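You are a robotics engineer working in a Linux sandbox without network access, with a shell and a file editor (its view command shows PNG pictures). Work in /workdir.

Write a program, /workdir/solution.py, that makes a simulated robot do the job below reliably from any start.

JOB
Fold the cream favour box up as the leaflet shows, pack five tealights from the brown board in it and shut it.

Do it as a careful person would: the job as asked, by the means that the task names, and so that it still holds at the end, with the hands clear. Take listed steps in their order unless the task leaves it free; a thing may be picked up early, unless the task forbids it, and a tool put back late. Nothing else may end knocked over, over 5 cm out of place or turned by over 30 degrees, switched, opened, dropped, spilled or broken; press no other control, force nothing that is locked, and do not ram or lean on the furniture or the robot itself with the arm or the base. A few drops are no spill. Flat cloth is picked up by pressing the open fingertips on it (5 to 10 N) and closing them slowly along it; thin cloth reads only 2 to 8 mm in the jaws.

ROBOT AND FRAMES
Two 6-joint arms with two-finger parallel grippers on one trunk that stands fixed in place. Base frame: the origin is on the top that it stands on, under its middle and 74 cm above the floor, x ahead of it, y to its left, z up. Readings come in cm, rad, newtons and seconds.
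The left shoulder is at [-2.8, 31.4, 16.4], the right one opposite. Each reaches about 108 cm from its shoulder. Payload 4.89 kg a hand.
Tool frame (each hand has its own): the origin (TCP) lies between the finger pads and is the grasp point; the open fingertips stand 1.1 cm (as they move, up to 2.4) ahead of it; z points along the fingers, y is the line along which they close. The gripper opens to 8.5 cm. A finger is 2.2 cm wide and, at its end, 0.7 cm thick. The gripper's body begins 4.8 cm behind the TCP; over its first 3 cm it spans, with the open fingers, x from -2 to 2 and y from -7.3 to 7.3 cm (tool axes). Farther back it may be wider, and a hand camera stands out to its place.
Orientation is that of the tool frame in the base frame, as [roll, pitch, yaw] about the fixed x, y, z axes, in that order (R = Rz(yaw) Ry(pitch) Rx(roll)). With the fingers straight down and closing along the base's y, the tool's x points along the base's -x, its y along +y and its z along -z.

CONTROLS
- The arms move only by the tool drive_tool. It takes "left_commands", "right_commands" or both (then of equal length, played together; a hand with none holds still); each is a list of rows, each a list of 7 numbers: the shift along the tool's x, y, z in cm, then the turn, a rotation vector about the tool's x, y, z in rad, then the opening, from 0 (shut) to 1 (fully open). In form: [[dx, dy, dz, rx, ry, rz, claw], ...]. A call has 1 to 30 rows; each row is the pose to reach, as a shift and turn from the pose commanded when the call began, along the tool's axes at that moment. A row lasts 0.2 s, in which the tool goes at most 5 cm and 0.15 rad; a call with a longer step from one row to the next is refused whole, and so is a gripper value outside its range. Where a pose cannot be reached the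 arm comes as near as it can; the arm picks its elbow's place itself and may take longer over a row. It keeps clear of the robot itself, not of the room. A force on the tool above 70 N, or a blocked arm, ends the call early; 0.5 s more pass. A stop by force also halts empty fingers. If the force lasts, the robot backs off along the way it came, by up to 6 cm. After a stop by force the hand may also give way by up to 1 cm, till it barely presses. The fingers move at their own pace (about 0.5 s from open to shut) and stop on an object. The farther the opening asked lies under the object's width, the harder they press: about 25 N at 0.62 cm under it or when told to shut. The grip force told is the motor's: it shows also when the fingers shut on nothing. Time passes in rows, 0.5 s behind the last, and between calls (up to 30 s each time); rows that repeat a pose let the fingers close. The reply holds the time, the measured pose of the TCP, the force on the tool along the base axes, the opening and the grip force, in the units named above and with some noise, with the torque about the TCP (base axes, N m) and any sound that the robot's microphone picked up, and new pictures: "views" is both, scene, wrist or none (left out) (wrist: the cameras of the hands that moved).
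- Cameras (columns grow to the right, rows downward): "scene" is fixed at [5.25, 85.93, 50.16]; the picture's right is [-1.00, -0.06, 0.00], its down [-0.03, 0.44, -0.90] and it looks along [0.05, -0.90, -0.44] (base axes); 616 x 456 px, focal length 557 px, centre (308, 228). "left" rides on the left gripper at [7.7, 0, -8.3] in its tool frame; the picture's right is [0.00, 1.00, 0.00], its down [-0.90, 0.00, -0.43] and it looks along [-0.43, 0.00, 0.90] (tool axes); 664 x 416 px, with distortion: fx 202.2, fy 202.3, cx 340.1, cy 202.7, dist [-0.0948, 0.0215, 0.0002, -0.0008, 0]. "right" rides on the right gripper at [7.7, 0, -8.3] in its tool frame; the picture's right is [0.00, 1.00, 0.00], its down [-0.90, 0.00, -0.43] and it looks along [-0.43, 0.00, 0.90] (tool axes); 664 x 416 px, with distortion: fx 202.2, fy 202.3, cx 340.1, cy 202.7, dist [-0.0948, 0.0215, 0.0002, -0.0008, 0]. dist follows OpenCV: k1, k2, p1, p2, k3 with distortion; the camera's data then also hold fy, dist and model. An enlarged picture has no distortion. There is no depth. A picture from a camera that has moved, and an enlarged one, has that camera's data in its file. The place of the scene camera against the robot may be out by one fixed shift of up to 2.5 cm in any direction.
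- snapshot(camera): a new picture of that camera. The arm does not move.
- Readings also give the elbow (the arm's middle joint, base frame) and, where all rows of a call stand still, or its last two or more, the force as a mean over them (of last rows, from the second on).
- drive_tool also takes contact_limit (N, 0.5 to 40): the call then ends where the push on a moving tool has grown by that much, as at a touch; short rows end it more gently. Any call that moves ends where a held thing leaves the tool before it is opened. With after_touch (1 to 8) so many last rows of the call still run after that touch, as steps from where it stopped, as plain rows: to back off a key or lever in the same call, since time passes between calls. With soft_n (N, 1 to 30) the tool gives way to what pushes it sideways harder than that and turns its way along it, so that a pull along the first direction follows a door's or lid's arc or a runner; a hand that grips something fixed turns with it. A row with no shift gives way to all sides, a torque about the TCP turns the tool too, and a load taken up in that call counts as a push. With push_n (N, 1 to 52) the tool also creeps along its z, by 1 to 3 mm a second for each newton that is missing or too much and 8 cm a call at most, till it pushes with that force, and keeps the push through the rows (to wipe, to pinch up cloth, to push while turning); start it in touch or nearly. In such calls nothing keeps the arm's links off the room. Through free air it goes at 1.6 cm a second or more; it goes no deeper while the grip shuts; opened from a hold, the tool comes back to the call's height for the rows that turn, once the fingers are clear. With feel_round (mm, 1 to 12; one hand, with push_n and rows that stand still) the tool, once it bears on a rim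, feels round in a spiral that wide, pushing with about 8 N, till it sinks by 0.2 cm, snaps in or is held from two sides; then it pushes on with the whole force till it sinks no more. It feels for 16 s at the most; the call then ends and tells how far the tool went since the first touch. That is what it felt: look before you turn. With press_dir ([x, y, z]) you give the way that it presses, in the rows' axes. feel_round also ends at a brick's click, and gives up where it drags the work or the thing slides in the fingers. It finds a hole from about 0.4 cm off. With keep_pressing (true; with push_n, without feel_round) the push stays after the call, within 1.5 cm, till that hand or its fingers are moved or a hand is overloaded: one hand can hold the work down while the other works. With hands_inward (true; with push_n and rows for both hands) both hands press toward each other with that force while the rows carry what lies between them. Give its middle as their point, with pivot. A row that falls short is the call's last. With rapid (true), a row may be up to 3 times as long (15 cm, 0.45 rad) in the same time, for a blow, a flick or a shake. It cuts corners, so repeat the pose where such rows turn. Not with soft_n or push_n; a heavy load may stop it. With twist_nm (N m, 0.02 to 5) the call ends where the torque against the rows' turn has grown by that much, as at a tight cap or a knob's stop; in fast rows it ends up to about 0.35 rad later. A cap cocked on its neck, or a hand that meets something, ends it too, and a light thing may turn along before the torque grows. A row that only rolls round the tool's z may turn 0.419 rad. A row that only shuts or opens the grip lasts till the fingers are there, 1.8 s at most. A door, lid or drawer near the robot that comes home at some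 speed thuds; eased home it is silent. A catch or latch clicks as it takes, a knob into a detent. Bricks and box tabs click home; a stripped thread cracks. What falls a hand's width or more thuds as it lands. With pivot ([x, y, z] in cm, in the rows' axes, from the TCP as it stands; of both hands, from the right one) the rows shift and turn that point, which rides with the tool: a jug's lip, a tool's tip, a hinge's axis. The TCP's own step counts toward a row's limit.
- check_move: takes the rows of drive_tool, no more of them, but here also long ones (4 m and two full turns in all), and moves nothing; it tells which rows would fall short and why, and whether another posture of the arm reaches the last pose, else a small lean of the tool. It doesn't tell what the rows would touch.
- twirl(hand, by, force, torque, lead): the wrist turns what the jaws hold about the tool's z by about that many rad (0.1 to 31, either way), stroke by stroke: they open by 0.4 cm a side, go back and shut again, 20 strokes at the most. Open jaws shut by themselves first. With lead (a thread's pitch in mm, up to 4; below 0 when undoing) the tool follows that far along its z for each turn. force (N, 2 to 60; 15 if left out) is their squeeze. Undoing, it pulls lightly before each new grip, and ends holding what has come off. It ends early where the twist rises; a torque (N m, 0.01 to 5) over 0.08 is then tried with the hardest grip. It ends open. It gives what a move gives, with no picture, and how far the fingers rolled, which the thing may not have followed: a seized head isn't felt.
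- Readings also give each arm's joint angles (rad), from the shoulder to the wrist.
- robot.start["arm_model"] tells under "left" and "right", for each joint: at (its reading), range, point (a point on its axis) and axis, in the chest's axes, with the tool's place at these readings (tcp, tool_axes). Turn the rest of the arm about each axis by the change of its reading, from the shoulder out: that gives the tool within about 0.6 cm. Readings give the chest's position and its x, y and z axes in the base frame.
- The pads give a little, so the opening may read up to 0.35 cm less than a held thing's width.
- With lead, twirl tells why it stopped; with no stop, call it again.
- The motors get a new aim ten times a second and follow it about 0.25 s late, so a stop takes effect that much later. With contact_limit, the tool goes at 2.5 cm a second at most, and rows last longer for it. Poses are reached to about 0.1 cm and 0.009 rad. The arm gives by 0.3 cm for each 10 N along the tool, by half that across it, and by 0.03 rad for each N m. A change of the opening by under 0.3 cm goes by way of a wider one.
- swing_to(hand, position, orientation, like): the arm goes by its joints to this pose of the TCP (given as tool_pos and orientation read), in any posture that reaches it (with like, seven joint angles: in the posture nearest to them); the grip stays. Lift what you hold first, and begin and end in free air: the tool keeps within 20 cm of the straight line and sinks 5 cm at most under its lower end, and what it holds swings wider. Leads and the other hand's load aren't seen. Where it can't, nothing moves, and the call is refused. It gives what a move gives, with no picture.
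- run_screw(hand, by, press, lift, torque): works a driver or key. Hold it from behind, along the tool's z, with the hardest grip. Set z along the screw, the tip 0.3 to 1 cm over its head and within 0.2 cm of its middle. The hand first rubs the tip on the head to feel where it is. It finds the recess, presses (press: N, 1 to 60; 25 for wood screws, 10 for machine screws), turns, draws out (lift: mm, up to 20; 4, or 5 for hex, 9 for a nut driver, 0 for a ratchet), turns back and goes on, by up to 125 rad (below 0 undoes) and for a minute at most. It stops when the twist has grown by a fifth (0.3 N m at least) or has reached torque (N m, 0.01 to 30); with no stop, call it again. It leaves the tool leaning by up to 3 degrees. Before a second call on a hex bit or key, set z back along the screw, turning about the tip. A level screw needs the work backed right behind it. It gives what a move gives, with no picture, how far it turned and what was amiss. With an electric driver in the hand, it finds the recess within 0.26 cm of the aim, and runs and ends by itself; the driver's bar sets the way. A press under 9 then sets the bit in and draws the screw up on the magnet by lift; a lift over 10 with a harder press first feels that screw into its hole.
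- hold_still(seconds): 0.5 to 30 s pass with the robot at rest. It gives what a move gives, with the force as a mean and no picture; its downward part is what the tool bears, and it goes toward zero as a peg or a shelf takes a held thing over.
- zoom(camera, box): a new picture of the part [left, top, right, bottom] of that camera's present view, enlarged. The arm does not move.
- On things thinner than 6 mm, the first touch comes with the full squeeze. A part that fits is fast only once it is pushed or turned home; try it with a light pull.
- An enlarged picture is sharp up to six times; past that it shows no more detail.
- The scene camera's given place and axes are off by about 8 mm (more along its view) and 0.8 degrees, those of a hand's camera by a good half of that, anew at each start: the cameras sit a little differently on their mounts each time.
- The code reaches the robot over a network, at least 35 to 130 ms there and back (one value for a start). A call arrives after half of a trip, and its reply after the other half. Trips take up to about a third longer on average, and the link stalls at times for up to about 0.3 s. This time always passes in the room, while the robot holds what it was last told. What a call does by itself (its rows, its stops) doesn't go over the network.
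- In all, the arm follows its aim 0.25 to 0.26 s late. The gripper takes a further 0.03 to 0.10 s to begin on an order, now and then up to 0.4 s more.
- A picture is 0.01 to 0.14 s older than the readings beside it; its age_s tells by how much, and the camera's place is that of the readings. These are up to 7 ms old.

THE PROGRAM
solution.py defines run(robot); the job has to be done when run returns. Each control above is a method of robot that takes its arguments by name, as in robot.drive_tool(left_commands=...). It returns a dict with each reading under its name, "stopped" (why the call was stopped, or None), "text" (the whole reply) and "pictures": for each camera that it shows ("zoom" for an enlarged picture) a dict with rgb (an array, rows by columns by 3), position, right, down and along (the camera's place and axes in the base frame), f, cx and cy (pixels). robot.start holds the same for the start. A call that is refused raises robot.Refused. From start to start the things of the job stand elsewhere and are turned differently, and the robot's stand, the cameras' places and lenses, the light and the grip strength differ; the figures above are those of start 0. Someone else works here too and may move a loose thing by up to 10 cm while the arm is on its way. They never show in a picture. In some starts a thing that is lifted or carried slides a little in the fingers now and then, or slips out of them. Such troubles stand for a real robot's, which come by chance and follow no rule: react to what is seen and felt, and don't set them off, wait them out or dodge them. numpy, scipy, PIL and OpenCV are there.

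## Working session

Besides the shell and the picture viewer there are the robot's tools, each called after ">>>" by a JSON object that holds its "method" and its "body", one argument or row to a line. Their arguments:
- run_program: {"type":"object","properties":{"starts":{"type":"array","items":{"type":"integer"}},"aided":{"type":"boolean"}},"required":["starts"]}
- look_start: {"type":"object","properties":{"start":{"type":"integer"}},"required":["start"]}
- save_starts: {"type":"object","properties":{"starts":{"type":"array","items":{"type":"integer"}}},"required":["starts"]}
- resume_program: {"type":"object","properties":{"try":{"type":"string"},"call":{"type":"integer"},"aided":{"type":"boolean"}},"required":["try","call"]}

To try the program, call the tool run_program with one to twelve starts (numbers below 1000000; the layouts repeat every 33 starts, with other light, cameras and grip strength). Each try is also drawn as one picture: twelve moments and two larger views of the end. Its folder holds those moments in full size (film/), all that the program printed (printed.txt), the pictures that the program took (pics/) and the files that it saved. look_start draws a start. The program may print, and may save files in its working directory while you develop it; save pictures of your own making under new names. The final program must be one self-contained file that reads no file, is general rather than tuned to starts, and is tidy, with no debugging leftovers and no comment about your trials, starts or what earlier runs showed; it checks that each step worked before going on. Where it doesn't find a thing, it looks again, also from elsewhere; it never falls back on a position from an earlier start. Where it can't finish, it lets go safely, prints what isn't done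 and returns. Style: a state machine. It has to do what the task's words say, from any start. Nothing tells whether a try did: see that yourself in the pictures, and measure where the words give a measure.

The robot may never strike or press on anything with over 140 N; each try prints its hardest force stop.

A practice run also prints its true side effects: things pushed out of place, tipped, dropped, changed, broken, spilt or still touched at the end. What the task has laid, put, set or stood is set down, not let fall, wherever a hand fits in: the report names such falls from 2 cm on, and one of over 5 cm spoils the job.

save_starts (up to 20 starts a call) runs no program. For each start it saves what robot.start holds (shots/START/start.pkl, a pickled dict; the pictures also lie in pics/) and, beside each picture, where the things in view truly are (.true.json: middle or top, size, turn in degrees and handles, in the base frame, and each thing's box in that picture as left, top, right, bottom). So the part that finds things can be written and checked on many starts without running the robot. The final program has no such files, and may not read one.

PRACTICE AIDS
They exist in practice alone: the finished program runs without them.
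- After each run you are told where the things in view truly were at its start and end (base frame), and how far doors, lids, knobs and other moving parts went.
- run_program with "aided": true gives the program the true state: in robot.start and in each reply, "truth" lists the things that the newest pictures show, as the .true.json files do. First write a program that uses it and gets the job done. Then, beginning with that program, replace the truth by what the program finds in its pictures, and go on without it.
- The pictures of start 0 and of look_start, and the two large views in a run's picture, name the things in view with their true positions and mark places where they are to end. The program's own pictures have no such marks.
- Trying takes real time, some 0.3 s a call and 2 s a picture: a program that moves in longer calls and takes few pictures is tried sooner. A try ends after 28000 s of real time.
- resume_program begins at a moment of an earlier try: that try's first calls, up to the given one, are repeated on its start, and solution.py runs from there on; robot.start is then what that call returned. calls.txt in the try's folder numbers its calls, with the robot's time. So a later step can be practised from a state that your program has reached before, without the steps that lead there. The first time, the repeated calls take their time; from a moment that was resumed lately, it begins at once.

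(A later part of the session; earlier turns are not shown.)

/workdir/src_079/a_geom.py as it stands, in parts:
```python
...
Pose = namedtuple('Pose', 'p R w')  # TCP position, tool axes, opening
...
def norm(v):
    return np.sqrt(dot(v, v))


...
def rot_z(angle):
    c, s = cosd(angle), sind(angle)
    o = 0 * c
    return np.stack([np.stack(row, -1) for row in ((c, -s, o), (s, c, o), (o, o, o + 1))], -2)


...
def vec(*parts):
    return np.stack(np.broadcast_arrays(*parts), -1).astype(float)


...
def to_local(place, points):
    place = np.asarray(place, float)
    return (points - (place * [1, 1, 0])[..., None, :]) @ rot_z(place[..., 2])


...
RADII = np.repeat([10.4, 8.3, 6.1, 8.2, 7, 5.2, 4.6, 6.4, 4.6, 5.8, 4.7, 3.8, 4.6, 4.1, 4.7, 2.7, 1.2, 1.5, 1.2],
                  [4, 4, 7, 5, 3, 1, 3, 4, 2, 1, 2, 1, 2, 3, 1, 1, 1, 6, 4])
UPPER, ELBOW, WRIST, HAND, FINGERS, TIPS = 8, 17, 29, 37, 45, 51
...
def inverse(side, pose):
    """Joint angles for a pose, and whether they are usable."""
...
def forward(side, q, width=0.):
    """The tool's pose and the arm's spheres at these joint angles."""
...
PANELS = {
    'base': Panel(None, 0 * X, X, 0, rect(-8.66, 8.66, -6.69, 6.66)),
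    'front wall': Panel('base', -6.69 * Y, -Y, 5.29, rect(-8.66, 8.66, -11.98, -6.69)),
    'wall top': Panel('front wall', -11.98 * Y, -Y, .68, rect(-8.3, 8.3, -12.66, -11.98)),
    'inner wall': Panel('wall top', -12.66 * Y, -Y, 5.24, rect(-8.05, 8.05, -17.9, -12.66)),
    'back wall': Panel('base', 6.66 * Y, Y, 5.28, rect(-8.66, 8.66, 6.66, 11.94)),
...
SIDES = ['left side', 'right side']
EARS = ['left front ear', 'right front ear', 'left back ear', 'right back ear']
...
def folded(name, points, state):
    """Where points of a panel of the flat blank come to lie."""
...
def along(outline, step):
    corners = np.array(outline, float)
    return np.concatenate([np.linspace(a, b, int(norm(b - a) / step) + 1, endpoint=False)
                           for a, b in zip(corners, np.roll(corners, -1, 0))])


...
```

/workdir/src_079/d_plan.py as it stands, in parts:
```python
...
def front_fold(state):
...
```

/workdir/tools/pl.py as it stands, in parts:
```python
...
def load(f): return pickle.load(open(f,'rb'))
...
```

View /workdir/tmp/m1.png

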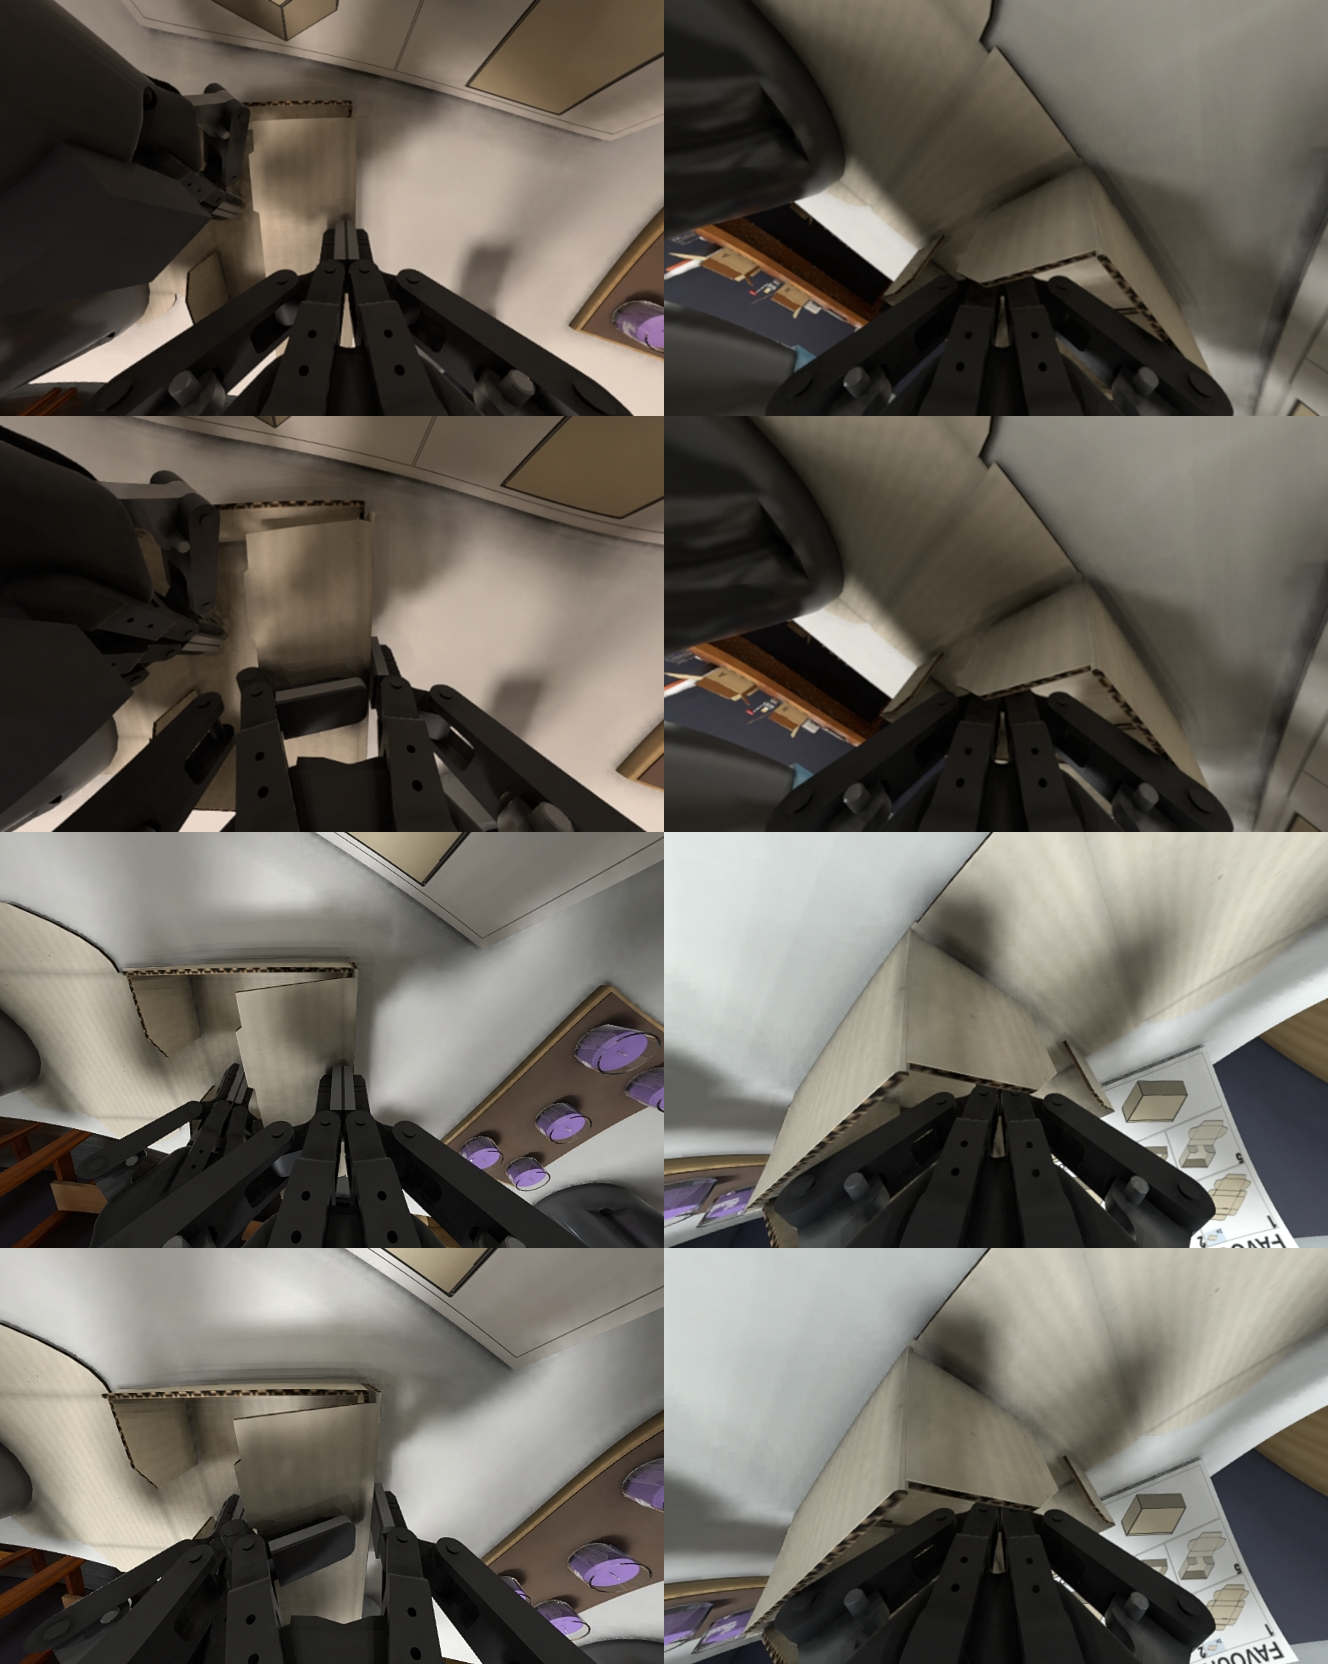

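```bash
cd /workdir; sed -n 1,150p src/d_plan.py; sed -n 320,342p src/a_geom.py; grep -n "RADII\|HAND\b" src/a_geom.py | head -20
```

```text
# ---------------------------------------------------------------- planning the folds
# A Mark says where the working fingertip's leading corner is to be, in the box frame.

Mark = namedtuple('Mark', 'point state width normal roll lean', defaults=(0., None, 0., 0.))
HOVER, WALL_HEIGHT, WALL_MIDDLE = 9, 5.6, -6.7
# How far a panel is bent, and where it then comes to rest.
BENDS = {**dict.fromkeys(SIDES, (161, 90)), **dict.fromkeys(EARS, (150, 87)),
         **dict.fromkeys(WINGS, (166, 92)), 'flap': (133, 76)}
LID_FLAT = {'back wall': 0, 'lid': 0}
SPAN = 4.2  # the opening that takes in the front wall and the half bent inner wall
FLAP_IN = 115  # bent so far, the flap passes well inside the front wall


def shifted_mark(mark, step):
    return mark._replace(point=mark.point + step)


def hovering(mark):
    return mark._replace(point=np.r_[mark.point[:2], max(HOVER, mark.point[2] + 3)])


class Task:
    """Something to do at the box. A stance is a vector of the choices left free, within self.bounds;
    self.swept are the box's points during the work."""

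    leeway = 1.5  # added to the gap round the swept points

    def clearance(self, room, side, place, stances, floor):
        """The smallest gap that each stance leaves; those under floor need not be exact."""
        raise NotImplementedError

    def plan(self, room, place, rng):
        """The best (clearance, stance, working side) with the box at a place."""
        swept, best = room.box_gap(place[None], self.swept)[0] + self.leeway, (-20, None, 0)
        for side in (1, -1) if place[1] > 0 else (-1, 1):
            if best[0] < min(1.9, swept) > 0:
                found = search(lambda stances, floor: self.clearance(room, side, place, stances, floor),
                               *self.bounds, rng, [600] + [160] * 11, 2.2, -5)
                best = max(best, (min(found[0], swept), found[1], side), key=lambda option: option[0])
        return best


class Ways:
    """Where the box can be slid to: a grid of places round the present one, and the cost of getting
    to each. The flat blank, which is dragged under the fingertips, cannot be turned."""

    def __init__(self, room):
        self.room, self.maps = room, {}
        turns = np.arange(-180, 181, 6) if standing_sides(room.state) else [0]
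        self.places = room.box + vec(*np.meshgrid(1.5 * np.arange(-16, 17), 1.5 * np.arange(-24, 25), turns, indexing='ij'))
        self.here = 16, 24, len(turns) // 2
        gap = np.minimum(self.gaps(box_points(room.state)), room.table_gap(self.places) - 7)
        step = np.where(gap > min(.3, gap[self.here] - .3), 1 + 3 * np.maximum(1.5 - gap, 0), np.inf)
        self.cost = np.full(gap.shape, np.inf)
        self.cost[self.here] = 0
        for _ in range(60):
            self.cost = np.minimum(self.cost, ndimage.minimum_filter(self.cost, 3, mode='nearest') + step)

    def gaps(self, points):
        """The room round these points of the box at every place, read from a half-centimetre map of each level."""
        levels, steps = np.round(points[:, 2]), np.arange(-140, 141) / 2
        cells = (self.room.box * [1, 1, 0] + vec(*np.meshgrid(steps, steps, indexing='ij'), 0)).reshape(-1, 3)
        for z in set(levels) - set(self.maps):
            self.maps[z] = self.room.box_gap(cells, z * Z[None]).reshape(len(steps), -1)
        indices = np.round(2 * to_world(self.places[0, 0] * Z, points)[..., :2]).astype(int) + 140
        return np.dstack([least(*(self.maps[z][i - 48:i + 49:3, j - 72:j + 73:3] for (i, j), z in zip(turned, levels)))
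                          for turned in indices])

    def way_to(self, index):
        way, neighbours = [np.array(index)], np.indices((3, 3, 3)).reshape(3, -1).T - 1
        while self.cost[tuple(way[-1])] > 0:
            near = np.clip(way[-1] + neighbours, 0, np.subtract(self.cost.shape, 1))
            way.append(near[np.argmin(self.cost[tuple(near.T)] + .01 * norm(near - self.here))])
        return self.places[tuple(np.array(way[::-1]).T)]

    def choices(self, task):
        """Ways to places worth trying for a task: near, roomy and well ahead of the robot, and unlike those tried."""
        x, y, _ = components(self.places)
        gap, index = self.gaps(task.swept) + task.leeway, self.here
        badness = np.where(gap < 1, np.inf, .04 * self.cost + .2 * np.maximum(22 - x, 0)
                           + .1 * np.maximum(abs(y) - 6, 0) + 2 * np.maximum(2.3 - gap, 0))
        while True:
            distance = norm((self.places - self.places[index]) * [1, 1, .25])
            badness += np.where(distance < 2.5, np.inf, 2 * np.maximum(1 - distance / 14, 0))
            index = np.unravel_index(badness.argmin(), badness.shape)
            if np.isinf(badness[index]):
                return
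            yield self.way_to(index)


class Fold(Task):
    """A two-handed fold. Its stance: where along the edge the finger works, its lean outward and
    sideways, its roll; where the other hand presses, its lean and roll."""

    def __init__(self, name, out, marks, along=(0, 0), hold=(-6.5, 6.5, -4.5, 4.5), lean=(-10, -2),
                 rolls=(90, 270), offset=5., on_wall=False, guided=()):
        self.name, self.out, self.across = name, out, cross(Z, out)
        self.marks, self.held = marks + [mark for mark, _ in guided], len(marks)
        self.guides = [point for _, point in guided]
        self.rolls, self.offset, self.on_wall = np.array(rolls, float), offset, on_wall
        self.hover = 5 if on_wall else HOVER
        self.bounds = np.array([along, lean, (-25, 25), (0, len(rolls) - .001), hold[:2], hold[2:],
                                (-.6, .6), (-.6, -.3 if on_wall else .6), (-180, 180)], float).T
        shapes = [box_points(mark.state) for mark in self.marks]
        self.swept = thinned(np.concatenate(shapes))
        self.shapes = [raised(shape) for shape in shapes]
        edges = thinned(np.concatenate(self.shapes[:self.held]))
        self.swept_held = raised(edges, 6.5) if on_wall else thinned(raised(np.r_[edges, edges * [1, 1, .6]]))

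    def work(self, stance, mark):
        """The working hand's pose. As it rolls for a pinch, it also comes upright."""
        tilt = np.tan(np.radians(stance[..., 1:3] * [1 - mark.roll / 90, 1] + [mark.lean, 0]))
        roll = self.rolls[stance[..., 3].astype(int)] + mark.roll * np.sign(stance[..., 3] - 2)
        R = frame(-Z - tilt @ [self.out, self.across], rot_z(roll) @ self.out)
        corners = TIP_CORNERS @ np.swapaxes(R, -1, -2)
        if mark.normal is None:
            lead = np.take_along_axis(corners, (corners @ (self.out + Z)).argmin(-1)[..., None, None], -2)[..., 0, :]
            lead = lead - mark.width / 2 * R[..., 1] * np.sign(R[..., 1] @ self.out)[..., None]
        else:
            reach = (corners @ mark.normal).max(-1) + np.maximum(0, -2 * R[..., 2] @ mark.normal)
            lead = reach[..., None] * mark.normal
        return tip_at(mark.point - lead + stance[..., :1] * abs(self.across), R, mark.width)

    @staticmethod
    def other_tip(stance, toward):
        """The other hand's axes, and its fingertip's corner that leads in a direction."""
        R = frame(-vec(stance[..., 6], stance[..., 7], 1), rot_z(stance[..., 8]) @ Y)
        corners = TIP_CORNERS @ np.swapaxes(R, -1, -2)
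        return R, np.take_along_axis(corners, (corners @ toward).argmax(-1)[..., None, None], -2)[..., 0, :]

    def hold(self, stance, height=0.):
        """The other hand's pose as it presses on flat card, or with its lowest corner on the front wall."""
        R, lowest = self.other_tip(stance, -Z)
        point = vec(stance[..., 4], stance[..., 5], (WALL_HEIGHT if self.on_wall else CARD) + height)
        return tip_at(point - lowest * [0, self.on_wall, 1], R, 0.)

    def guide(self, stance, point):
        """The other hand's pose as it pushes the lid's flap inward."""
        R, lead = self.other_tip(stance, Y - .2 * Z)
        return tip_at(point + stance[..., 4:5] * X - lead * [0, 1, 1], R, 0.)

    @staticmethod
    def reach(room, side, place, pose, shape, last):
        """An arm's spheres at a pose, the room round them, and its last joint's angle."""
        q, usable = inverse(side, pose_at(place, pose))
        spheres = forward(side, q, pose.w)[1]
        card = to_world(place, shape)
        hand = gaps(spheres[:, HAND:last], RADII[HAND:last], card, 0)
        gap = least(room.arm_gap(spheres), room.light_gap(spheres), shoulder_gap(spheres, card),
                    2 * hand if last is None else hand + 2)
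def lid_angle(state):
    """From the flat blank: 180 when shut."""
    return state.get('back wall', 0) + state.get('lid', 0)


def along(outline, step):
    corners = np.array(outline, float)
    return np.concatenate([np.linspace(a, b, int(norm(b - a) / step) + 1, endpoint=False)
                           for a, b in zip(corners, np.roll(corners, -1, 0))])


def thinned(points):
    return points[np.unique(np.round(points / 1.5), axis=0, return_index=True)[1]]


def box_points(state):
    return thinned(np.concatenate([folded(name, vec(*along(panel.outline, 2.2).T, CARD / 2), state)
                                   for name, panel in PANELS.items()]))


def raised(points, level=1.5):
    return np.r_[points[points[:, 2] > level], FAR]

152:RADII = np.repeat([10.4, 8.3, 6.1, 8.2, 7, 5.2, 4.6, 6.4, 4.6, 5.8, 4.7, 3.8, 4.6, 4.1, 4.7, 2.7, 1.2, 1.5, 1.2],
154:UPPER, ELBOW, WRIST, HAND, FINGERS, TIPS = 8, 17, 29, 37, 45, 51
257:    return gaps(spheres[..., 6:11, :], RADII[6:11], card, 0) + .5
261:    return np.minimum(gaps(a[..., ELBOW:, :], RADII[ELBOW:], b, RADII),
262:                      gaps(a[..., :ELBOW, :], RADII[:ELBOW], b[..., ELBOW:, :], RADII[ELBOW:]))
392:            return spheres[..., first:last, :], RADII[first:last]
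400:        return gaps(spheres[..., HAND:, :], RADII[HAND:], np.r_[lights, FAR], 1.5)
```

```bash
cd /workdir; sed -n 150,235p src/a_geom.py; cat tools/fr.py; sed -n 205,232p runs/080_start2043/calls.txt | cut -c1-200; ls runs/080_start2043/pics | head; cat runs/083_start2043/pics/$(ls runs/083_start2043/pics | grep json | head -1) | head -c 600
```

```text
JOINT_LOW = np.array([-1.6, -1.5, .4, -1, .45, -2.95])
JOINT_HIGH = np.array([2.3, 1.8, 2.76, 4.6, 2.7, 2.95])
RADII = np.repeat([10.4, 8.3, 6.1, 8.2, 7, 5.2, 4.6, 6.4, 4.6, 5.8, 4.7, 3.8, 4.6, 4.1, 4.7, 2.7, 1.2, 1.5, 1.2],
                  [4, 4, 7, 5, 3, 1, 3, 4, 2, 1, 2, 1, 2, 3, 1, 1, 1, 6, 4])
UPPER, ELBOW, WRIST, HAND, FINGERS, TIPS = 8, 17, 29, 37, 45, 51
MAST = [((0, 10), (-17, 80), 3.15), ((-10, 10), (6, 10), 2.7), ((0, 3.9), (0, 4), 4.8), ((-17, 82), (-17, 83), 10)]  # rods in x, z
TIP_CORNERS = np.array([[x, y, 0] for x in (1.1, -1.1) for y in (.65, -.65)])
STIFFNESS = 30  # N per cm


def tip_length(width):
    """How far the fingertips stand ahead of the TCP at this opening."""
    return 2.4 - 5.715 * (.995 - np.sqrt(1 - ((np.asarray(width) / 2 - .577) / 5.715) ** 2))


def tip_at(point, R, width):
    return Pose(point - tip_length(width) * R[..., 2], R, width)


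def inverse(side, pose):
    """Joint angles for a pose, and whether they are usable."""
    mirror = np.array([1, side, 1.])
    z, x = pose.R[..., 2] * mirror, pose.R[..., 0] * mirror
    centre = pose.p * mirror - 24.2 * z - FOOT
    radius = norm(centre[..., :2])
    q1 = np.arctan2(centre[..., 1], centre[..., 0]) - np.arcsin(np.minimum(13.4 / radius, 1))
    q1 = (q1 + 2.2) % (2 * np.pi) - 2.2
    out = vec(np.cos(q1), np.sin(q1), 0)
    across = cross(Z, out)
    q5 = np.arccos(np.clip(dot(z, across), -1, 1))
    link = unit(cross(z, across))
    pitch = np.arctan2(-link[..., 2], dot(link, out))
    wrist = centre - 10 * link
    u, h = dot(wrist, out), wrist[..., 2]
    bend = (u * u + h * h - 42.5 ** 2 - 39.2 ** 2) / (2 * 42.5 * 39.2)
    q3 = np.arccos(np.clip(bend, -1, 1))
    q2 = np.arctan2(u, h) - np.arctan2(39.2 * np.sin(q3), 42.5 + 39.2 * np.cos(q3))
    q4 = (q2 + q3 - pitch + 1.335) % (2 * np.pi) - 1.335
    q6 = np.arctan2(dot(cross(x, link), z), -dot(link, x))
    q = vec(q1, q2, q3, q4, q5, q6)
    return q, (joint_room(q) > 0) & (radius > 14)


def joint_room(q):
    """How far the joints are from their limits and from singular postures, in rad."""
    q2, q23, pitch = q[..., 1], q[..., 1] + q[..., 2], q[..., 1] + q[..., 2] - q[..., 3]
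    reach = 42.5 * np.sin(q2) + 39.2 * np.sin(q23) + 10 * np.cos(pitch)
    return np.minimum(np.minimum(q - JOINT_LOW, JOINT_HIGH - q).min(-1), (reach - 8) / 30)


def sphere_weights():
    """The spheres' middles as weights of the vectors that forward lists."""
    foot, up, n, upper, fore, link, x, y, z, wy, wz, ahead = np.eye(12)
    shoulder, elbow = foot + 13.8 * n, foot + .7 * n + 42.5 * upper
    wrist1 = elbow + 39.2 * fore
    wrist2 = wrist1 + 12.7 * n
    wrist3 = wrist2 + 10 * link
    tcp = wrist3 + 24.2 * z
    tip = tcp + ahead
    return np.array(
        chain(foot - 10 * up, foot + 2 * up, 4) + chain(shoulder - 10 * n, shoulder + 2 * n, 4)
        + chain(shoulder + 4 * upper, shoulder + 40 * upper, 9) + chain(elbow + 2 * n, elbow + 14 * n, 3)
        + chain(elbow + fore, elbow + 36 * fore, 9) + chain(wrist1 - 2 * n, wrist1 + 12 * n, 4)
        + [wrist2 - 1.8 * n - 3 * link] + chain(wrist2 + 3 * link, wrist2 + 11 * link, 3)
        + chain(wrist3 - 2 * z, wrist3 + 15.5 * z, 5)
        + [tcp - x - 11 * z, tcp + 8.2 * x - 9.4 * z, tcp + 5.5 * x - 12 * z]
        + [point for s in (1, -1) for point in chain(tip + s * (wy / 2 + 1.8 * y) - 5.3 * z,
                                                     tcp + s * (4.9 * y + .08 * wy) - 6.6 * z - .28 * wz, 3)]
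        + [tip + s * (wy / 2 + .3 * y) - h * z for s in (1, -1) for h in (1.2, 3)] + [tcp])


SPHERE_WEIGHTS = sphere_weights()


def forward(side, q, width=0.):
    """The tool's pose and the arm's spheres at these joint angles."""
    q1, q2, q3, q4, q5, q6 = (q[..., i, None] for i in range(6))
    out = np.cos(q1) * X + np.sin(q1) * Y
    n = cross(Z, out)
    upper = np.sin(q2) * out + np.cos(q2) * Z
    fore = np.sin(q2 + q3) * out + np.cos(q2 + q3) * Z
    pitch = q2 + q3 - q4
    link = np.cos(pitch) * out - np.sin(pitch) * Z
    z = n * np.cos(q5) - (np.sin(pitch) * out + np.cos(pitch) * Z) * np.sin(q5)
    x = -link * np.cos(q6) - cross(z, link) * np.sin(q6)
    y, w = cross(z, x), np.asarray(width, float)[..., None]
import sys,re
for d in sys.argv[1:]:
    L=[l.split() for l in open(f'runs/{d}/calls.txt') if l[0].isdigit()]
    H=[i for i,l in enumerate(L) if l[3]=='hold_still']
    i=H[5]
    t=[float(l[1]) for l in L]
    j=next(k for k in range(i,len(L)) if L[k][3]=='snapshot' and all(l[3]=='drive_tool' for l in L[k+1:k+16]))
    print(d,' '.join(f"{L[k][0]}{L[k][3][0]}:{t[k]-t[k-1]:.1f}" for k in range(j,j+32)))
205 468.5 s drive_tool
206 474.1 s drive_tool
207 475.1 s drive_tool
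208 475.2 s snapshot
209 475.3 s snapshot
210 476.9 s drive_tool
211 478.3 s drive_tool
212 481.3 s drive_tool
213 482.4 s drive_tool
214 483.8 s drive_tool
215 485.8 s drive_tool
216 492.2 s drive_tool
217 494.0 s drive_tool
218 497.6 s drive_tool
219 500.8 s drive_tool
220 502.1 s drive_tool
221 503.7 s drive_tool
222 505.5 s drive_tool
223 506.9 s drive_tool
224 507.7 s drive_tool
225 510.0 s drive_tool
226 511.8 s drive_tool
227 514.8 s drive_tool
228 518.2 s drive_tool
229 520.8 s drive_tool
230 522.0 s drive_tool
231 523.0 s drive_tool
232 524.7 s drive_tool
000_left.json
000_left.png
000_right.json
000_right.png
000_scene.json
000_scene.png
007_left.json
007_left.png
008_right.json
008_right.png
{"position": [-84.37, -74.72, 55.82], "right": [0.5775, -0.8164, 0.0], "down": [-0.2608, -0.1845, -0.9476], "along": [0.7736, 0.5472, -0.3194], "f": 626.4, "cx": 308.0, "cy": 228.0, "age_s": 0.041}
```

```bash
cd /workdir; sed -n 150,185p src/d_plan.py; grep -n "def search" -A22 src/a_geom.py; grep -n "def gaps" -A10 src/a_geom.py; cat > tmp/hq.py <<'E'
import sys,json,glob,re
sys.path.insert(0,'tmp')
from final_079 import *
np.set_printoptions(precision=2,suppress=True,linewidth=200)
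def toolpose(f):
    c=json.load(open(f)); C=np.array([c['right'],c['down'],c['along']]).T
    M=np.array([[0,1,0],[-.9026,0,-.4305],[-.4305,0,.9026]]).T
    R=C@M.T; return np.array(c['position'])-R@[7.7,0,-8.3],R
for d,box in (('083_start2043',(14.7,19.8,6)),('084_start2040',(15.2,12,23))):
    box=np.array(box,float)
    for arm,side in (('left',1),('right',-1)):
        f=sorted(glob.glob(f'runs/{d}/pics/*_{arm}.json'))[1]; p,R=toolpose(f)
        tip=to_local(box,(p+2.4*R[:,2])[None])[0]
        if tip[2]>2: continue
        L=rot_z(-box[2])@R; print(d,arm,'tip',tip,'z',L[:,2],'lean',L[:2,2]/L[2,2],'y',L[:,1],'x',L[:,0])
        q,_=inverse(side,Pose(p,R,0.)); S=to_local(box,forward(side,q,0.)[1])[HAND:]; r=RADII[HAND:]
        st={k:88 for k in SIDES+EARS}
        def dense(n,s): return folded(n,vec(*along(PANELS[n].outline,.3).T,.15),s)
        for n in SIDES+EARS:
            g=norm(S[:,None]-dense(n,st)).min(1)-r; print('  ',n,g.min().round(2),g.argmin()+HAND)
        for a in (40,60,70,80,90,110,130):
            g=norm(S[:,None]-dense('inner wall',{**st,'front wall':91,'wall top':min(a,60),'inner wall':a-min(a,60)})).min(1)-r; print('  inner',a,g.min().round(2),g.argmin()+HAND)
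        fo=front_fold(st); g=norm(S[:,None]-fo.swept_held).min(1)-r; print('  planner',g.min().round(2),g.argmin()+HAND)
E
python3 tmp/hq.py
```

```text
                    2 * hand if last is None else hand + 2)
        return spheres, np.where(usable, gap, -20), q[:, 5]

    def clearance(self, room, side, place, stances, floor):
        lean = norm(stances[:, 6:8])
        cost = .15 * lean ** 2 + 1e-4 * stances[:, 2] ** 2
        line = (self.marks[0].point + stances[:, :1] * abs(self.across)) @ self.across
        holder, gap, _ = self.reach(room, -side, place, self.hold(stances), self.swept_held, None)
        gap = least(gap, 2.5, 9 - 10 * lean, 2 + self.offset - abs(stances[:, 4:6] @ self.across[:2] - line))
        gap = np.minimum(gap, self.reach(room, -side, place, self.hold(stances, self.hover), self.shapes[0], None)[1] + .7)
        gap = np.minimum(gap, room.table_gap(pose_at(place, self.hold(stances)).p) - .5)
        if self.marks[0].point[2] < 1:
            pose = pose_at(place, self.work(stances, self.marks[0]))
            tip = pose.p + tip_length(0) * pose.R[..., 2]
            gap = least(gap, room.table_gap(tip) - .5, 2 * (room.board_gap(tip) - 1.8))
        rows, rolls = np.arange(len(stances)), np.zeros(len(stances))
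        for i, (mark, shape) in enumerate(zip(self.marks, self.shapes)):
            rows = rows[gap[rows] - cost[rows] > floor]
            if len(rows):
                worker, free, roll = self.reach(room, side, place, self.work(stances[rows], mark), shape, TIPS)
                free, rolls[rows] = np.where(i * abs(roll - rolls[rows]) > i * 3.2, -20, free), roll
                if i >= self.held:
                    holder[rows], room_left, _ = self.reach(
                        room, -side, place, self.guide(stances[rows], self.guides[i - self.held]), shape, TIPS)
                    free = np.minimum(free, room_left)
                gap[rows] = least(gap[rows], free, arm_gap(worker, holder[rows]))
        return gap - cost


class Edge:
    """Marks for a finger that works at the free edge of a panel. Under upright the edge rests against
    the finger's side, past upright the fingertip bears on the panel's outer face."""

    def __init__(self, name, state):
        self.name, self.state, self.panel = name, state, PANELS[name]

127:def search(score, low, high, rng, sizes, enough=np.inf, hopeless=-np.inf):
128-    """Evolutionary search in a box, in rounds of these sizes. score(candidates, floor) may skip what falls
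129-    under floor. It gives up under a value that starts at hopeless and rises to just under zero."""
130-    low, high = np.array(low, float), np.array(high, float)
131-    best, values = np.zeros((0, len(low))), np.zeros(0)
132-    for i, size in enumerate(sizes):
133-        new = rng.uniform(low, high, (size, len(low)))
134-        if i:
135-            steps = rng.normal(size=new.shape) * (rng.random(new.shape) < .4) * .17 * .87 ** i
136-            new = np.clip(best[rng.integers(0, len(best), size)] + steps * (high - low), low, high)
137-        values = np.r_[values, score(new, values[-1] if i else -12)]
138-        order = np.argsort(-values)[:sizes[-1] // 10]
139-        best, values = np.r_[best, new][order], values[order]
140-        if values[0] > enough or values[0] < min(hopeless + 1.5 * i, -.3):
141-            break
142-    return values[0], best[0]
143-
144-
145-# ---------------------------------------------------------------- the robot's shape
146-# The left arm (side -1) mirrors the right one (side 1). An arm is a string of spheres:
147-# foot, shoulder, upper arm, elbow, forearm, wrist, gripper, camera and fingers.
148-
149-FOOT = np.array([6, -42, 16.4])
110:def gaps(a, ra, b, rb):
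111-    """Smallest distance between two sets of spheres; either may be a batch of sets."""
112-    a, b = a.astype('f'), b.astype('f')
113-    a = np.concatenate([a, dot(a, a)[..., None], np.ones_like(a[..., :1])], -1)
114-    b = np.concatenate([-2 * b, np.ones_like(b[..., :1]), dot(b, b)[..., None] + .003], -1)
115-    if b.ndim == 2 and np.isscalar(rb):
116-        return (np.sqrt((b @ a.reshape(-1, b.shape[1]).T).min(0)).reshape(a.shape[:-1]) - ra).min(-1) - rb
117-    d = a @ np.swapaxes(b, -1, -2).copy()
118-    d = np.sqrt(d, out=d).reshape(*d.shape[:-2], -1)
119-    d -= np.add.outer(ra + np.zeros(a.shape[-2]), rb + np.zeros(b.shape[-2])).astype('f').ravel()
120-    return d.min(-1)
083_start2043 left tip [1.76 4.37 0.5 ] z [-0.41  0.02 -0.91] lean [ 0.45 -0.03] y [ 0.68 -0.66 -0.32] x [ 0.61  0.75 -0.25]
   left side 9.62 53
   right side 0.21 47
   left front ear 10.69 51
   right front ear 5.99 47
   left back ear 4.05 53
   right back ear 0.42 48
  inner 40 2.04 42
  inner 60 1.23 47
  inner 70 0.64 47
  inner 80 0.47 47
  inner 90 0.83 47
  inner 110 2.21 46
  inner 130 3.91 46
  planner 0.44 47
084_start2040 left tip [-0.02  2.76  0.7 ] z [ 0.52 -0.1  -0.85] lean [-0.61  0.12] y [0.61 0.74 0.28] x [-0.6   0.66 -0.45]
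   left side 0.44 50
   right side 8.07 51
   left front ear 5.16 50
   right front ear 8.68 53
   left back ear 1.33 41
   right back ear 3.53 51
  inner 40 2.04 42
  inner 60 0.52 50
  inner 70 -0.26 50
  inner 80 -0.52 50
  inner 90 0.03 50
  inner 110 1.39 49
  inner 130 3.16 49
  planner 0.44 50
```

```bash
cd /workdir; ls tools; for f in tools/*.py; do echo "== $f $(wc -l < $f)"; head -3 $f | cut -c1-160; done | head -90; nproc; ls -d runs/*/v010.pkl | sed 's/_start.*//' | sort | uniq -c | tail -8
```

```text
calall.py
crop.py
dry.py
ed.py
ends.py
f.sh
fitall.py
fr.py
geo.py
lay.py
layouts.py
lf.sh
lg.sh
mo.py
mont.py
pl.py
reg.py
reg2.py
surv.py
top.py
top2.py
vm.py
== tools/calall.py 24
exec(open('/workdir/tools/pl.py').read())
M=BoxModel(); CAL={}; I=load('tmp/index.pkl')
for d in I:
== tools/crop.py 10
import sys,glob,numpy as np
from PIL import Image
sys.path.insert(0,'tools')
== tools/dry.py 81
"""Kinematic dry run of the whole sequence with perfect perception: dry.py starts..."""
import sys,os,pickle,time,json
os.environ['OMP_NUM_THREADS']='1'
== tools/ed.py 4
def sub(p,a,b,n=1):
    p='/workdir/'+p; s=open(p).read(); assert a in s,(p,a); open(p,'w').write(s.replace(a,b) if n==0 else s.replace(a,b,n))
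def cut(p,a,b,new):
== tools/ends.py 10
import sys,glob
from PIL import Image, ImageDraw
ds=sorted(glob.glob(f'runs/{sys.argv[1]}_*'))
== tools/fitall.py 19
exec(open('/workdir/tools/pl.py').read())
M=BoxModel(); I=load('tmp/index.pkl'); rng=np.random.default_rng(0); E=[]; A={}; T=0; bad=[]
for d in load('tmp/camcal.pkl'):
== tools/fr.py 8
import sys,re
for d in sys.argv[1:]:
    L=[l.split() for l in open(f'runs/{d}/calls.txt') if l[0].isdigit()]
== tools/geo.py 16
import json,glob,numpy as np,collections
acc=collections.defaultdict(lambda: collections.defaultdict(list))
for s in range(33):
== tools/lay.py 21
import json,glob,pickle,numpy as np
for s in range(33):
    th={}
== tools/layouts.py 21
import sys,numpy as np,itertools,pickle
sys.path.insert(0,'/workdir/tools')
import os; os.chdir('/workdir')
== tools/mo.py 9
import sys,glob
from PIL import Image
fs=[f for a in sys.argv[1:] for f in sorted(glob.glob(a))]
== tools/mont.py 15
import sys, numpy as np
from PIL import Image, ImageDraw
def mont(files, out, cols=3, scale=1.0, labels=None):
== tools/pl.py 32
"""helpers for perception work"""
import sys,pickle,glob,os,re,time
os.environ['OMP_NUM_THREADS']='1'
== tools/reg.py 17
"""reg.py GLOB...: re-read saved views with the present code; prints the ones that differ from the truth"""
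exec(open('/workdir/tools/pl.py').read())
exec(open('/workdir/src/c_eyes.py').read())
== tools/reg2.py 19
"""older runs: re-read saved views with the present code"""
exec(open('/workdir/tools/pl.py').read())
exec(open('/workdir/src/c_eyes.py').read())
== tools/surv.py 17
exec(open('/workdir/tools/pl.py').read())
M=BoxModel(); P={'leaflet':leaflet_pattern(),'board':board_pattern(),'box':M.pattern({})}
def sets():
== tools/top.py 40
import json,pickle,numpy as np,cv2,sys
sys.path.insert(0,'tools')
from mont import mont
== tools/top2.py 13
import sys,glob,pickle,numpy as np,cv2
sys.path.insert(0,'tools')
from top import proj
== tools/vm.py 12
"""vm.py run_dir cols scale crop tagregex : montage of saved views"""
import sys,glob,pickle,re,numpy as np
sys.path.insert(0,'/workdir/tools')
2
      7 runs/045
      7 runs/046
      4 runs/048
      4 runs/049
     11 runs/050
      3 runs/052
     12 runs/053
      4 runs/060
```

```bash
cd /workdir; grep -h "plan inner wall" runs/05[0-9]*/log.txt | cut -c1-120 | tail -50
```

```text
 plan inner wall 2.1 1 [-0.21 -1.   19.21  4.   -0.36  5.    0.36  0.25 27.11]
 plan inner wall -1.2 -1 
 plan inner wall 2.4 -1 [   0.17   -1.44  -25.      3.27    0.41    2.13    0.16    0.54 -112.09]
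 plan inner wall 2.2 1 [  0.95  -4.81  19.18   4.    -1.17   4.65   0.29   0.57 -26.  ]
 plan inner wall 2.2 1 [  -0.38   -4.08  -20.19    3.11    1.31    3.7     0.33    0.16 -113.3 ]
 plan inner wall 0.1 -1 [ -2.    -5.03 -13.43   1.73   0.     4.02  -0.01   0.52  22.71]
 plan inner wall 2.1 1 [  1.43  -3.28 -20.21   3.19   0.53   3.44  -0.4    0.48 -21.45]
 plan inner wall -12.9 -1 
 plan inner wall 2.3 1 [  1.52  -8.   -20.38   4.     0.16   2.92  -0.26   0.6  -51.74]
 plan inner wall -20 0 
 plan inner wall 2.2 1 [  1.48  -3.92  13.44   1.84  -1.2    3.31  -0.4    0.13 -53.22]
 plan inner wall 0.0 1 [ -0.9   -2.38 -15.58   2.25   6.28   1.5    0.52   0.46 -73.82]
 plan inner wall 1.1 1 [ -0.71  -1.79   1.81   3.25  -6.45   2.8   -0.53   0.08 -92.53]
 plan inner wall 2.1 1 [ -0.79  -1.72  18.13   1.88   1.3    3.48  -0.48   0.41 -54.76]
 plan inner wall 1.0 1 [ -0.72  -1.   -18.66   2.16   6.13   1.5    0.57   0.37 100.17]
 plan inner wall 1.8 1 [  -1.43   -5.86  -19.74    2.72    4.51    2.4     0.2     0.13 -130.86]
 plan inner wall 2.1 1 [  -1.21   -3.8   -25.      1.87    4.03    2.37    0.13    0.1  -142.25]
 plan inner wall 2.0 1 [  -2.     -3.74  -25.      1.19    3.35    3.79    0.07    0.05 -115.01]
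 plan inner wall 1.5 1 [  -1.01   -4.69  -25.      1.16    4.81    2.12    0.03    0.09 -144.28]
 plan inner wall -11.7 -1 
 plan inner wall 2.4 -1 [  0.3   -1.06 -11.3    3.38   0.63   4.04  -0.26   0.46 -35.26]
 plan inner wall 1.5 1 [  -2.     -1.94   16.22    1.63    0.5     4.48   -0.48    0.48 -180.  ]
 plan inner wall -20 0 
 plan inner wall 2.3 1 [   0.2    -7.45  -21.21    4.     -0.68    4.38    0.45    0.2  -124.27]
 plan inner wall -20 0 
 plan inner wall -20 0 
 plan inner wall 1.4 1 [  -2.     -2.07   -6.61    1.68    1.85    4.37   -0.35    0.49 -163.07]
 plan inner wall -20 0 
 plan inner wall 1.3 1 [  -1.99   -8.    -20.36    2.93    2.54    3.94    0.28    0.09 -122.81]
 plan inner wall 2.3 1 [   0.05   -5.39  -11.45    3.58   -1.24    4.83    0.52    0.26 -147.17]
 plan inner wall 2.3 -1 [  1.62  -2.55 -20.1    4.     0.32   3.68  -0.35   0.47 -20.6 ]
 plan inner wall -20 0 
 plan inner wall 1.2 1 [  -0.52   -2.73  -19.35    2.39    0.15    4.8     0.1     0.6  -130.93]
 plan inner wall 0.5 -1 [  -2.     -5.92  -25.      4.      1.39    4.71    0.01    0.01 -103.45]
 plan inner wall 2.2 1 [  -2.     -4.11   23.53    1.51   -0.61    4.98    0.51    0.33 -162.59]
 plan inner wall -1.7 -1 
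 plan inner wall 2.2 -1 [ -1.7   -1.9  -25.     0.26  -0.44   4.29   0.05   0.51 180.  ]
 plan inner wall 2.2 -1 [  -0.69   -4.    -25.      0.91   -0.04    4.52    0.35    0.24 -142.33]
 plan inner wall 0.9 -1 [ -2.    -2.51 -14.85   2.44   0.45   4.82  -0.4    0.59  -0.09]
 plan inner wall 2.3 1 [  -1.2    -1.    -25.      2.58   -1.74    2.13    0.52    0.28 -106.36]
 plan inner wall -1.0 1 
 plan inner wall 2.2 1 [  -1.48   -6.63  -24.04    3.8     3.75    1.5    -0.04    0.41 -126.89]
 plan inner wall 2.3 1 [  -1.68   -7.59    7.57    1.92   -0.93    4.94    0.53    0.39 -178.75]
```

```bash
cd /workdir; cat tools/dry.py
```

```text
"""Kinematic dry run of the whole sequence with perfect perception: dry.py starts..."""
import sys,os,pickle,time,json
os.environ['OMP_NUM_THREADS']='1'
sys.path.insert(0,'/workdir/tools'); os.chdir('/workdir')
LAY=pickle.load(open('tmp/layouts.pkl','rb'))
LOG='/workdir/tmp/dry%s.txt'%os.environ.get('TAG',os.getpid())
src=open(os.environ.get('SOL','solution.py')).read().replace("open('log.txt','a')","open(LOG,'w')").replace("print(f'","(f'").replace("print('Not","('Not"); exec(compile(src,'solution.py','exec'))
class Fake:
    class Refused(Exception): pass
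    def __init__(s,n):
        s.start=pickle.load(open(f'shots/{n}/start.pkl','rb')); s.r={k:v for k,v in s.start.items() if k not in('pictures','truth')}; s.r['text']='heard: click, click'; s.t=0; s.bad=0
        s.P={h:Arm(h,s.start).pose for h in('left','right')}
    def drive_tool(s,views=None,contact_limit=None,**k):
        stop=None; J=s.job; pack=sys._getframe(3).f_code.co_name in('take','lower','carry','pack_one','put_back') or J.packer.origin is not None
        for h,side in(('left',-1),('right',1)):
            rows=k.get(h+'_commands'); p0=s.P[h]
            if not rows: continue
            prev=p0; ps=[]
            for r in rows:
                P=Pose(p0.p+p0.R@r[:3],p0.R@Rotation.from_rotvec(r[3:6]).as_matrix(),r[6]*8.5)
                assert norm(P.p-prev.p)<=5.001 and norm(turn_between(P.R,prev.R))<=.1501 and 0<=r[6]<=1,(r,len(rows)); prev=P; ps.append(P)
            if contact_limit==4 and not pack: P=shifted(P,.65*Z); stop='as much as was asked'
            q,ok=inverse(side,Pose(*map(np.array,zip(*ps))))
            q0=inverse(side,p0)[0]; jump=abs(np.diff(np.r_[[q0],q],axis=0)).max(); other='left' if side==1 else 'right'
            S=forward(side,q,np.array([x.w for x in ps]))[1]; g=arm_gap(S,forward(-side,inverse(-side,s.P[other])[0],0.)[1]).min(); rg=s.true.arm_gap(S).min()
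            if s.t>8 and (joint_room(q).min()<-.12 or jump>.5 or g<.3 or rg<0): s.bad+=1; DEV.log('!!!',h,sys._getframe(3).f_code.co_name,sys._getframe(4).f_code.co_name,'ok',ok.all(),'jump',round(jump,2),'gap',round(g,1),'room',round(rg,1),'qmin',q.min(0),'qmax',q.max(0))
            s.P[h]=P; q=inverse(side,P)[0]
            s.r.update({h+'_tool_pos':P.p,h+'_orientation':Rotation.from_matrix(P.R).as_euler('xyz'),h+'_gripper_width':P.w if not pack or P.w>0 or h!=J.packer.arm.name else 4.1,h+'_joint angles':np.insert(q,2,0),h+'_ft_force':[0,0,35 if P.p[2]<9 else 0]})
            n=len(rows)
        s.t+=.6+.2*n; return {**s.r,'stopped':stop,'time':s.t}
    def hold_still(s,seconds): s.t+=seconds; return {**s.r,'stopped':None,'time':s.t}
class DryEyes(Eyes):
    def view(s,arm): return None
    def survey(s,x):
        s.overview(0,x); s.overview(90,x); T=s.rig.robot.true; r=s.room
        if r.box is None: r.table,r.box,r.board,r.leaflet,r.lights=T.table,T.box,T.board,T.leaflet,T.lights
    def calibrate(s,views):
        for arm in s.rig.arms:
            yaws=np.arange(0,360,30)
            for _ in range(2):
                pose=s.look_pose([arm],yaws,(22,28,34))[1]
                if pose: s.go_look(arm,pose); yaws=np.degrees(np.arctan2(pose.R[1,0],pose.R[0,0]))+np.arange(-60,61,30)
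                else: DEV.log('!!! no calibration view',arm.name); s.rig.robot.bad+=1
    def view_box(s,fav):
        for yaws in ((0,180,20,-20,160,200),(60,90,120,240,270,300)):
            arm,pose=s.look_pose([fav,s.rig.other(fav)],s.room.box[2]+np.array(yaws),(24,29,34))
            if pose:
                s.go_look(arm,pose); s.room.worked=set(); st=s.room.state
                for e in EARS:
                    if st.get(e,0)<0: st[e]=-28
                return
        raise Trouble('no view')
    def confirm_box(s,*a): pass
    def confirm_room(s,*a): pass
    def find_light(s,arm,e,t): return e
    def packed_lights(s,v): return np.zeros((0,2))
Eyes=DryEyes
DEV.say=lambda *a:0; DEV.extra=lambda r:''
follow=Folder.follow
def f2(self,*a,**k): follow(self,*a,**k); return self.fold.out*15+3*Z
Folder.follow=f2
sb=Folder.shift_box
def sb2(self,*a): self.moves+=1; sb(self,*a)
Folder.shift_box=sb2
insp=Job.inspect
def insp2(self): self.out+=str(self.folder.moves); self.folder.moves=0; return insp(self)
insp2.__name__='inspect'; Job.inspect=insp2
def tr(e):
    import traceback; DEV.log('  in',[f.name for f in traceback.extract_tb(e.__traceback__)],*[a.q for a in J.rig.arms])
    J.out+='T'; J.why.append(str(e)[:40]); Dev.trouble(DEV,e)
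DEV.trouble=tr; MOST_TROUBLES=3
def one(n):
    global J
    l=LAY[n%33]; fk=Fake(n); J=fk.job=Job(fk); J.out=''; J.why=[]; J.folder.moves=0; t=time.process_time(); T=fk.true=Room(); J.rig.rng=np.random.default_rng(int(os.environ.get('SEED',0)))
    DEV.log('#### start',n)
    T.box,T.board,T.leaflet=(np.array([*l[k][0][:2],l[k][1]],float) for k in('box','board','lf')); T.lights=np.array([[*p[:2],1.9] for p in l['tl']])
    T.table=np.array([T.leaflet[0]-12.6*np.sign(T.leaflet[0]),0])
    J.run()
    print(n,J.out[1:],'DONE' if J.is_shut() else 'FAILED',*J.why,'bad',fk.bad,'sim',round(fk.t),'cpu',round(time.process_time()-t),flush=True)
if __name__=='__main__':
    for n in map(int,sys.argv[1:]): one(n)
```

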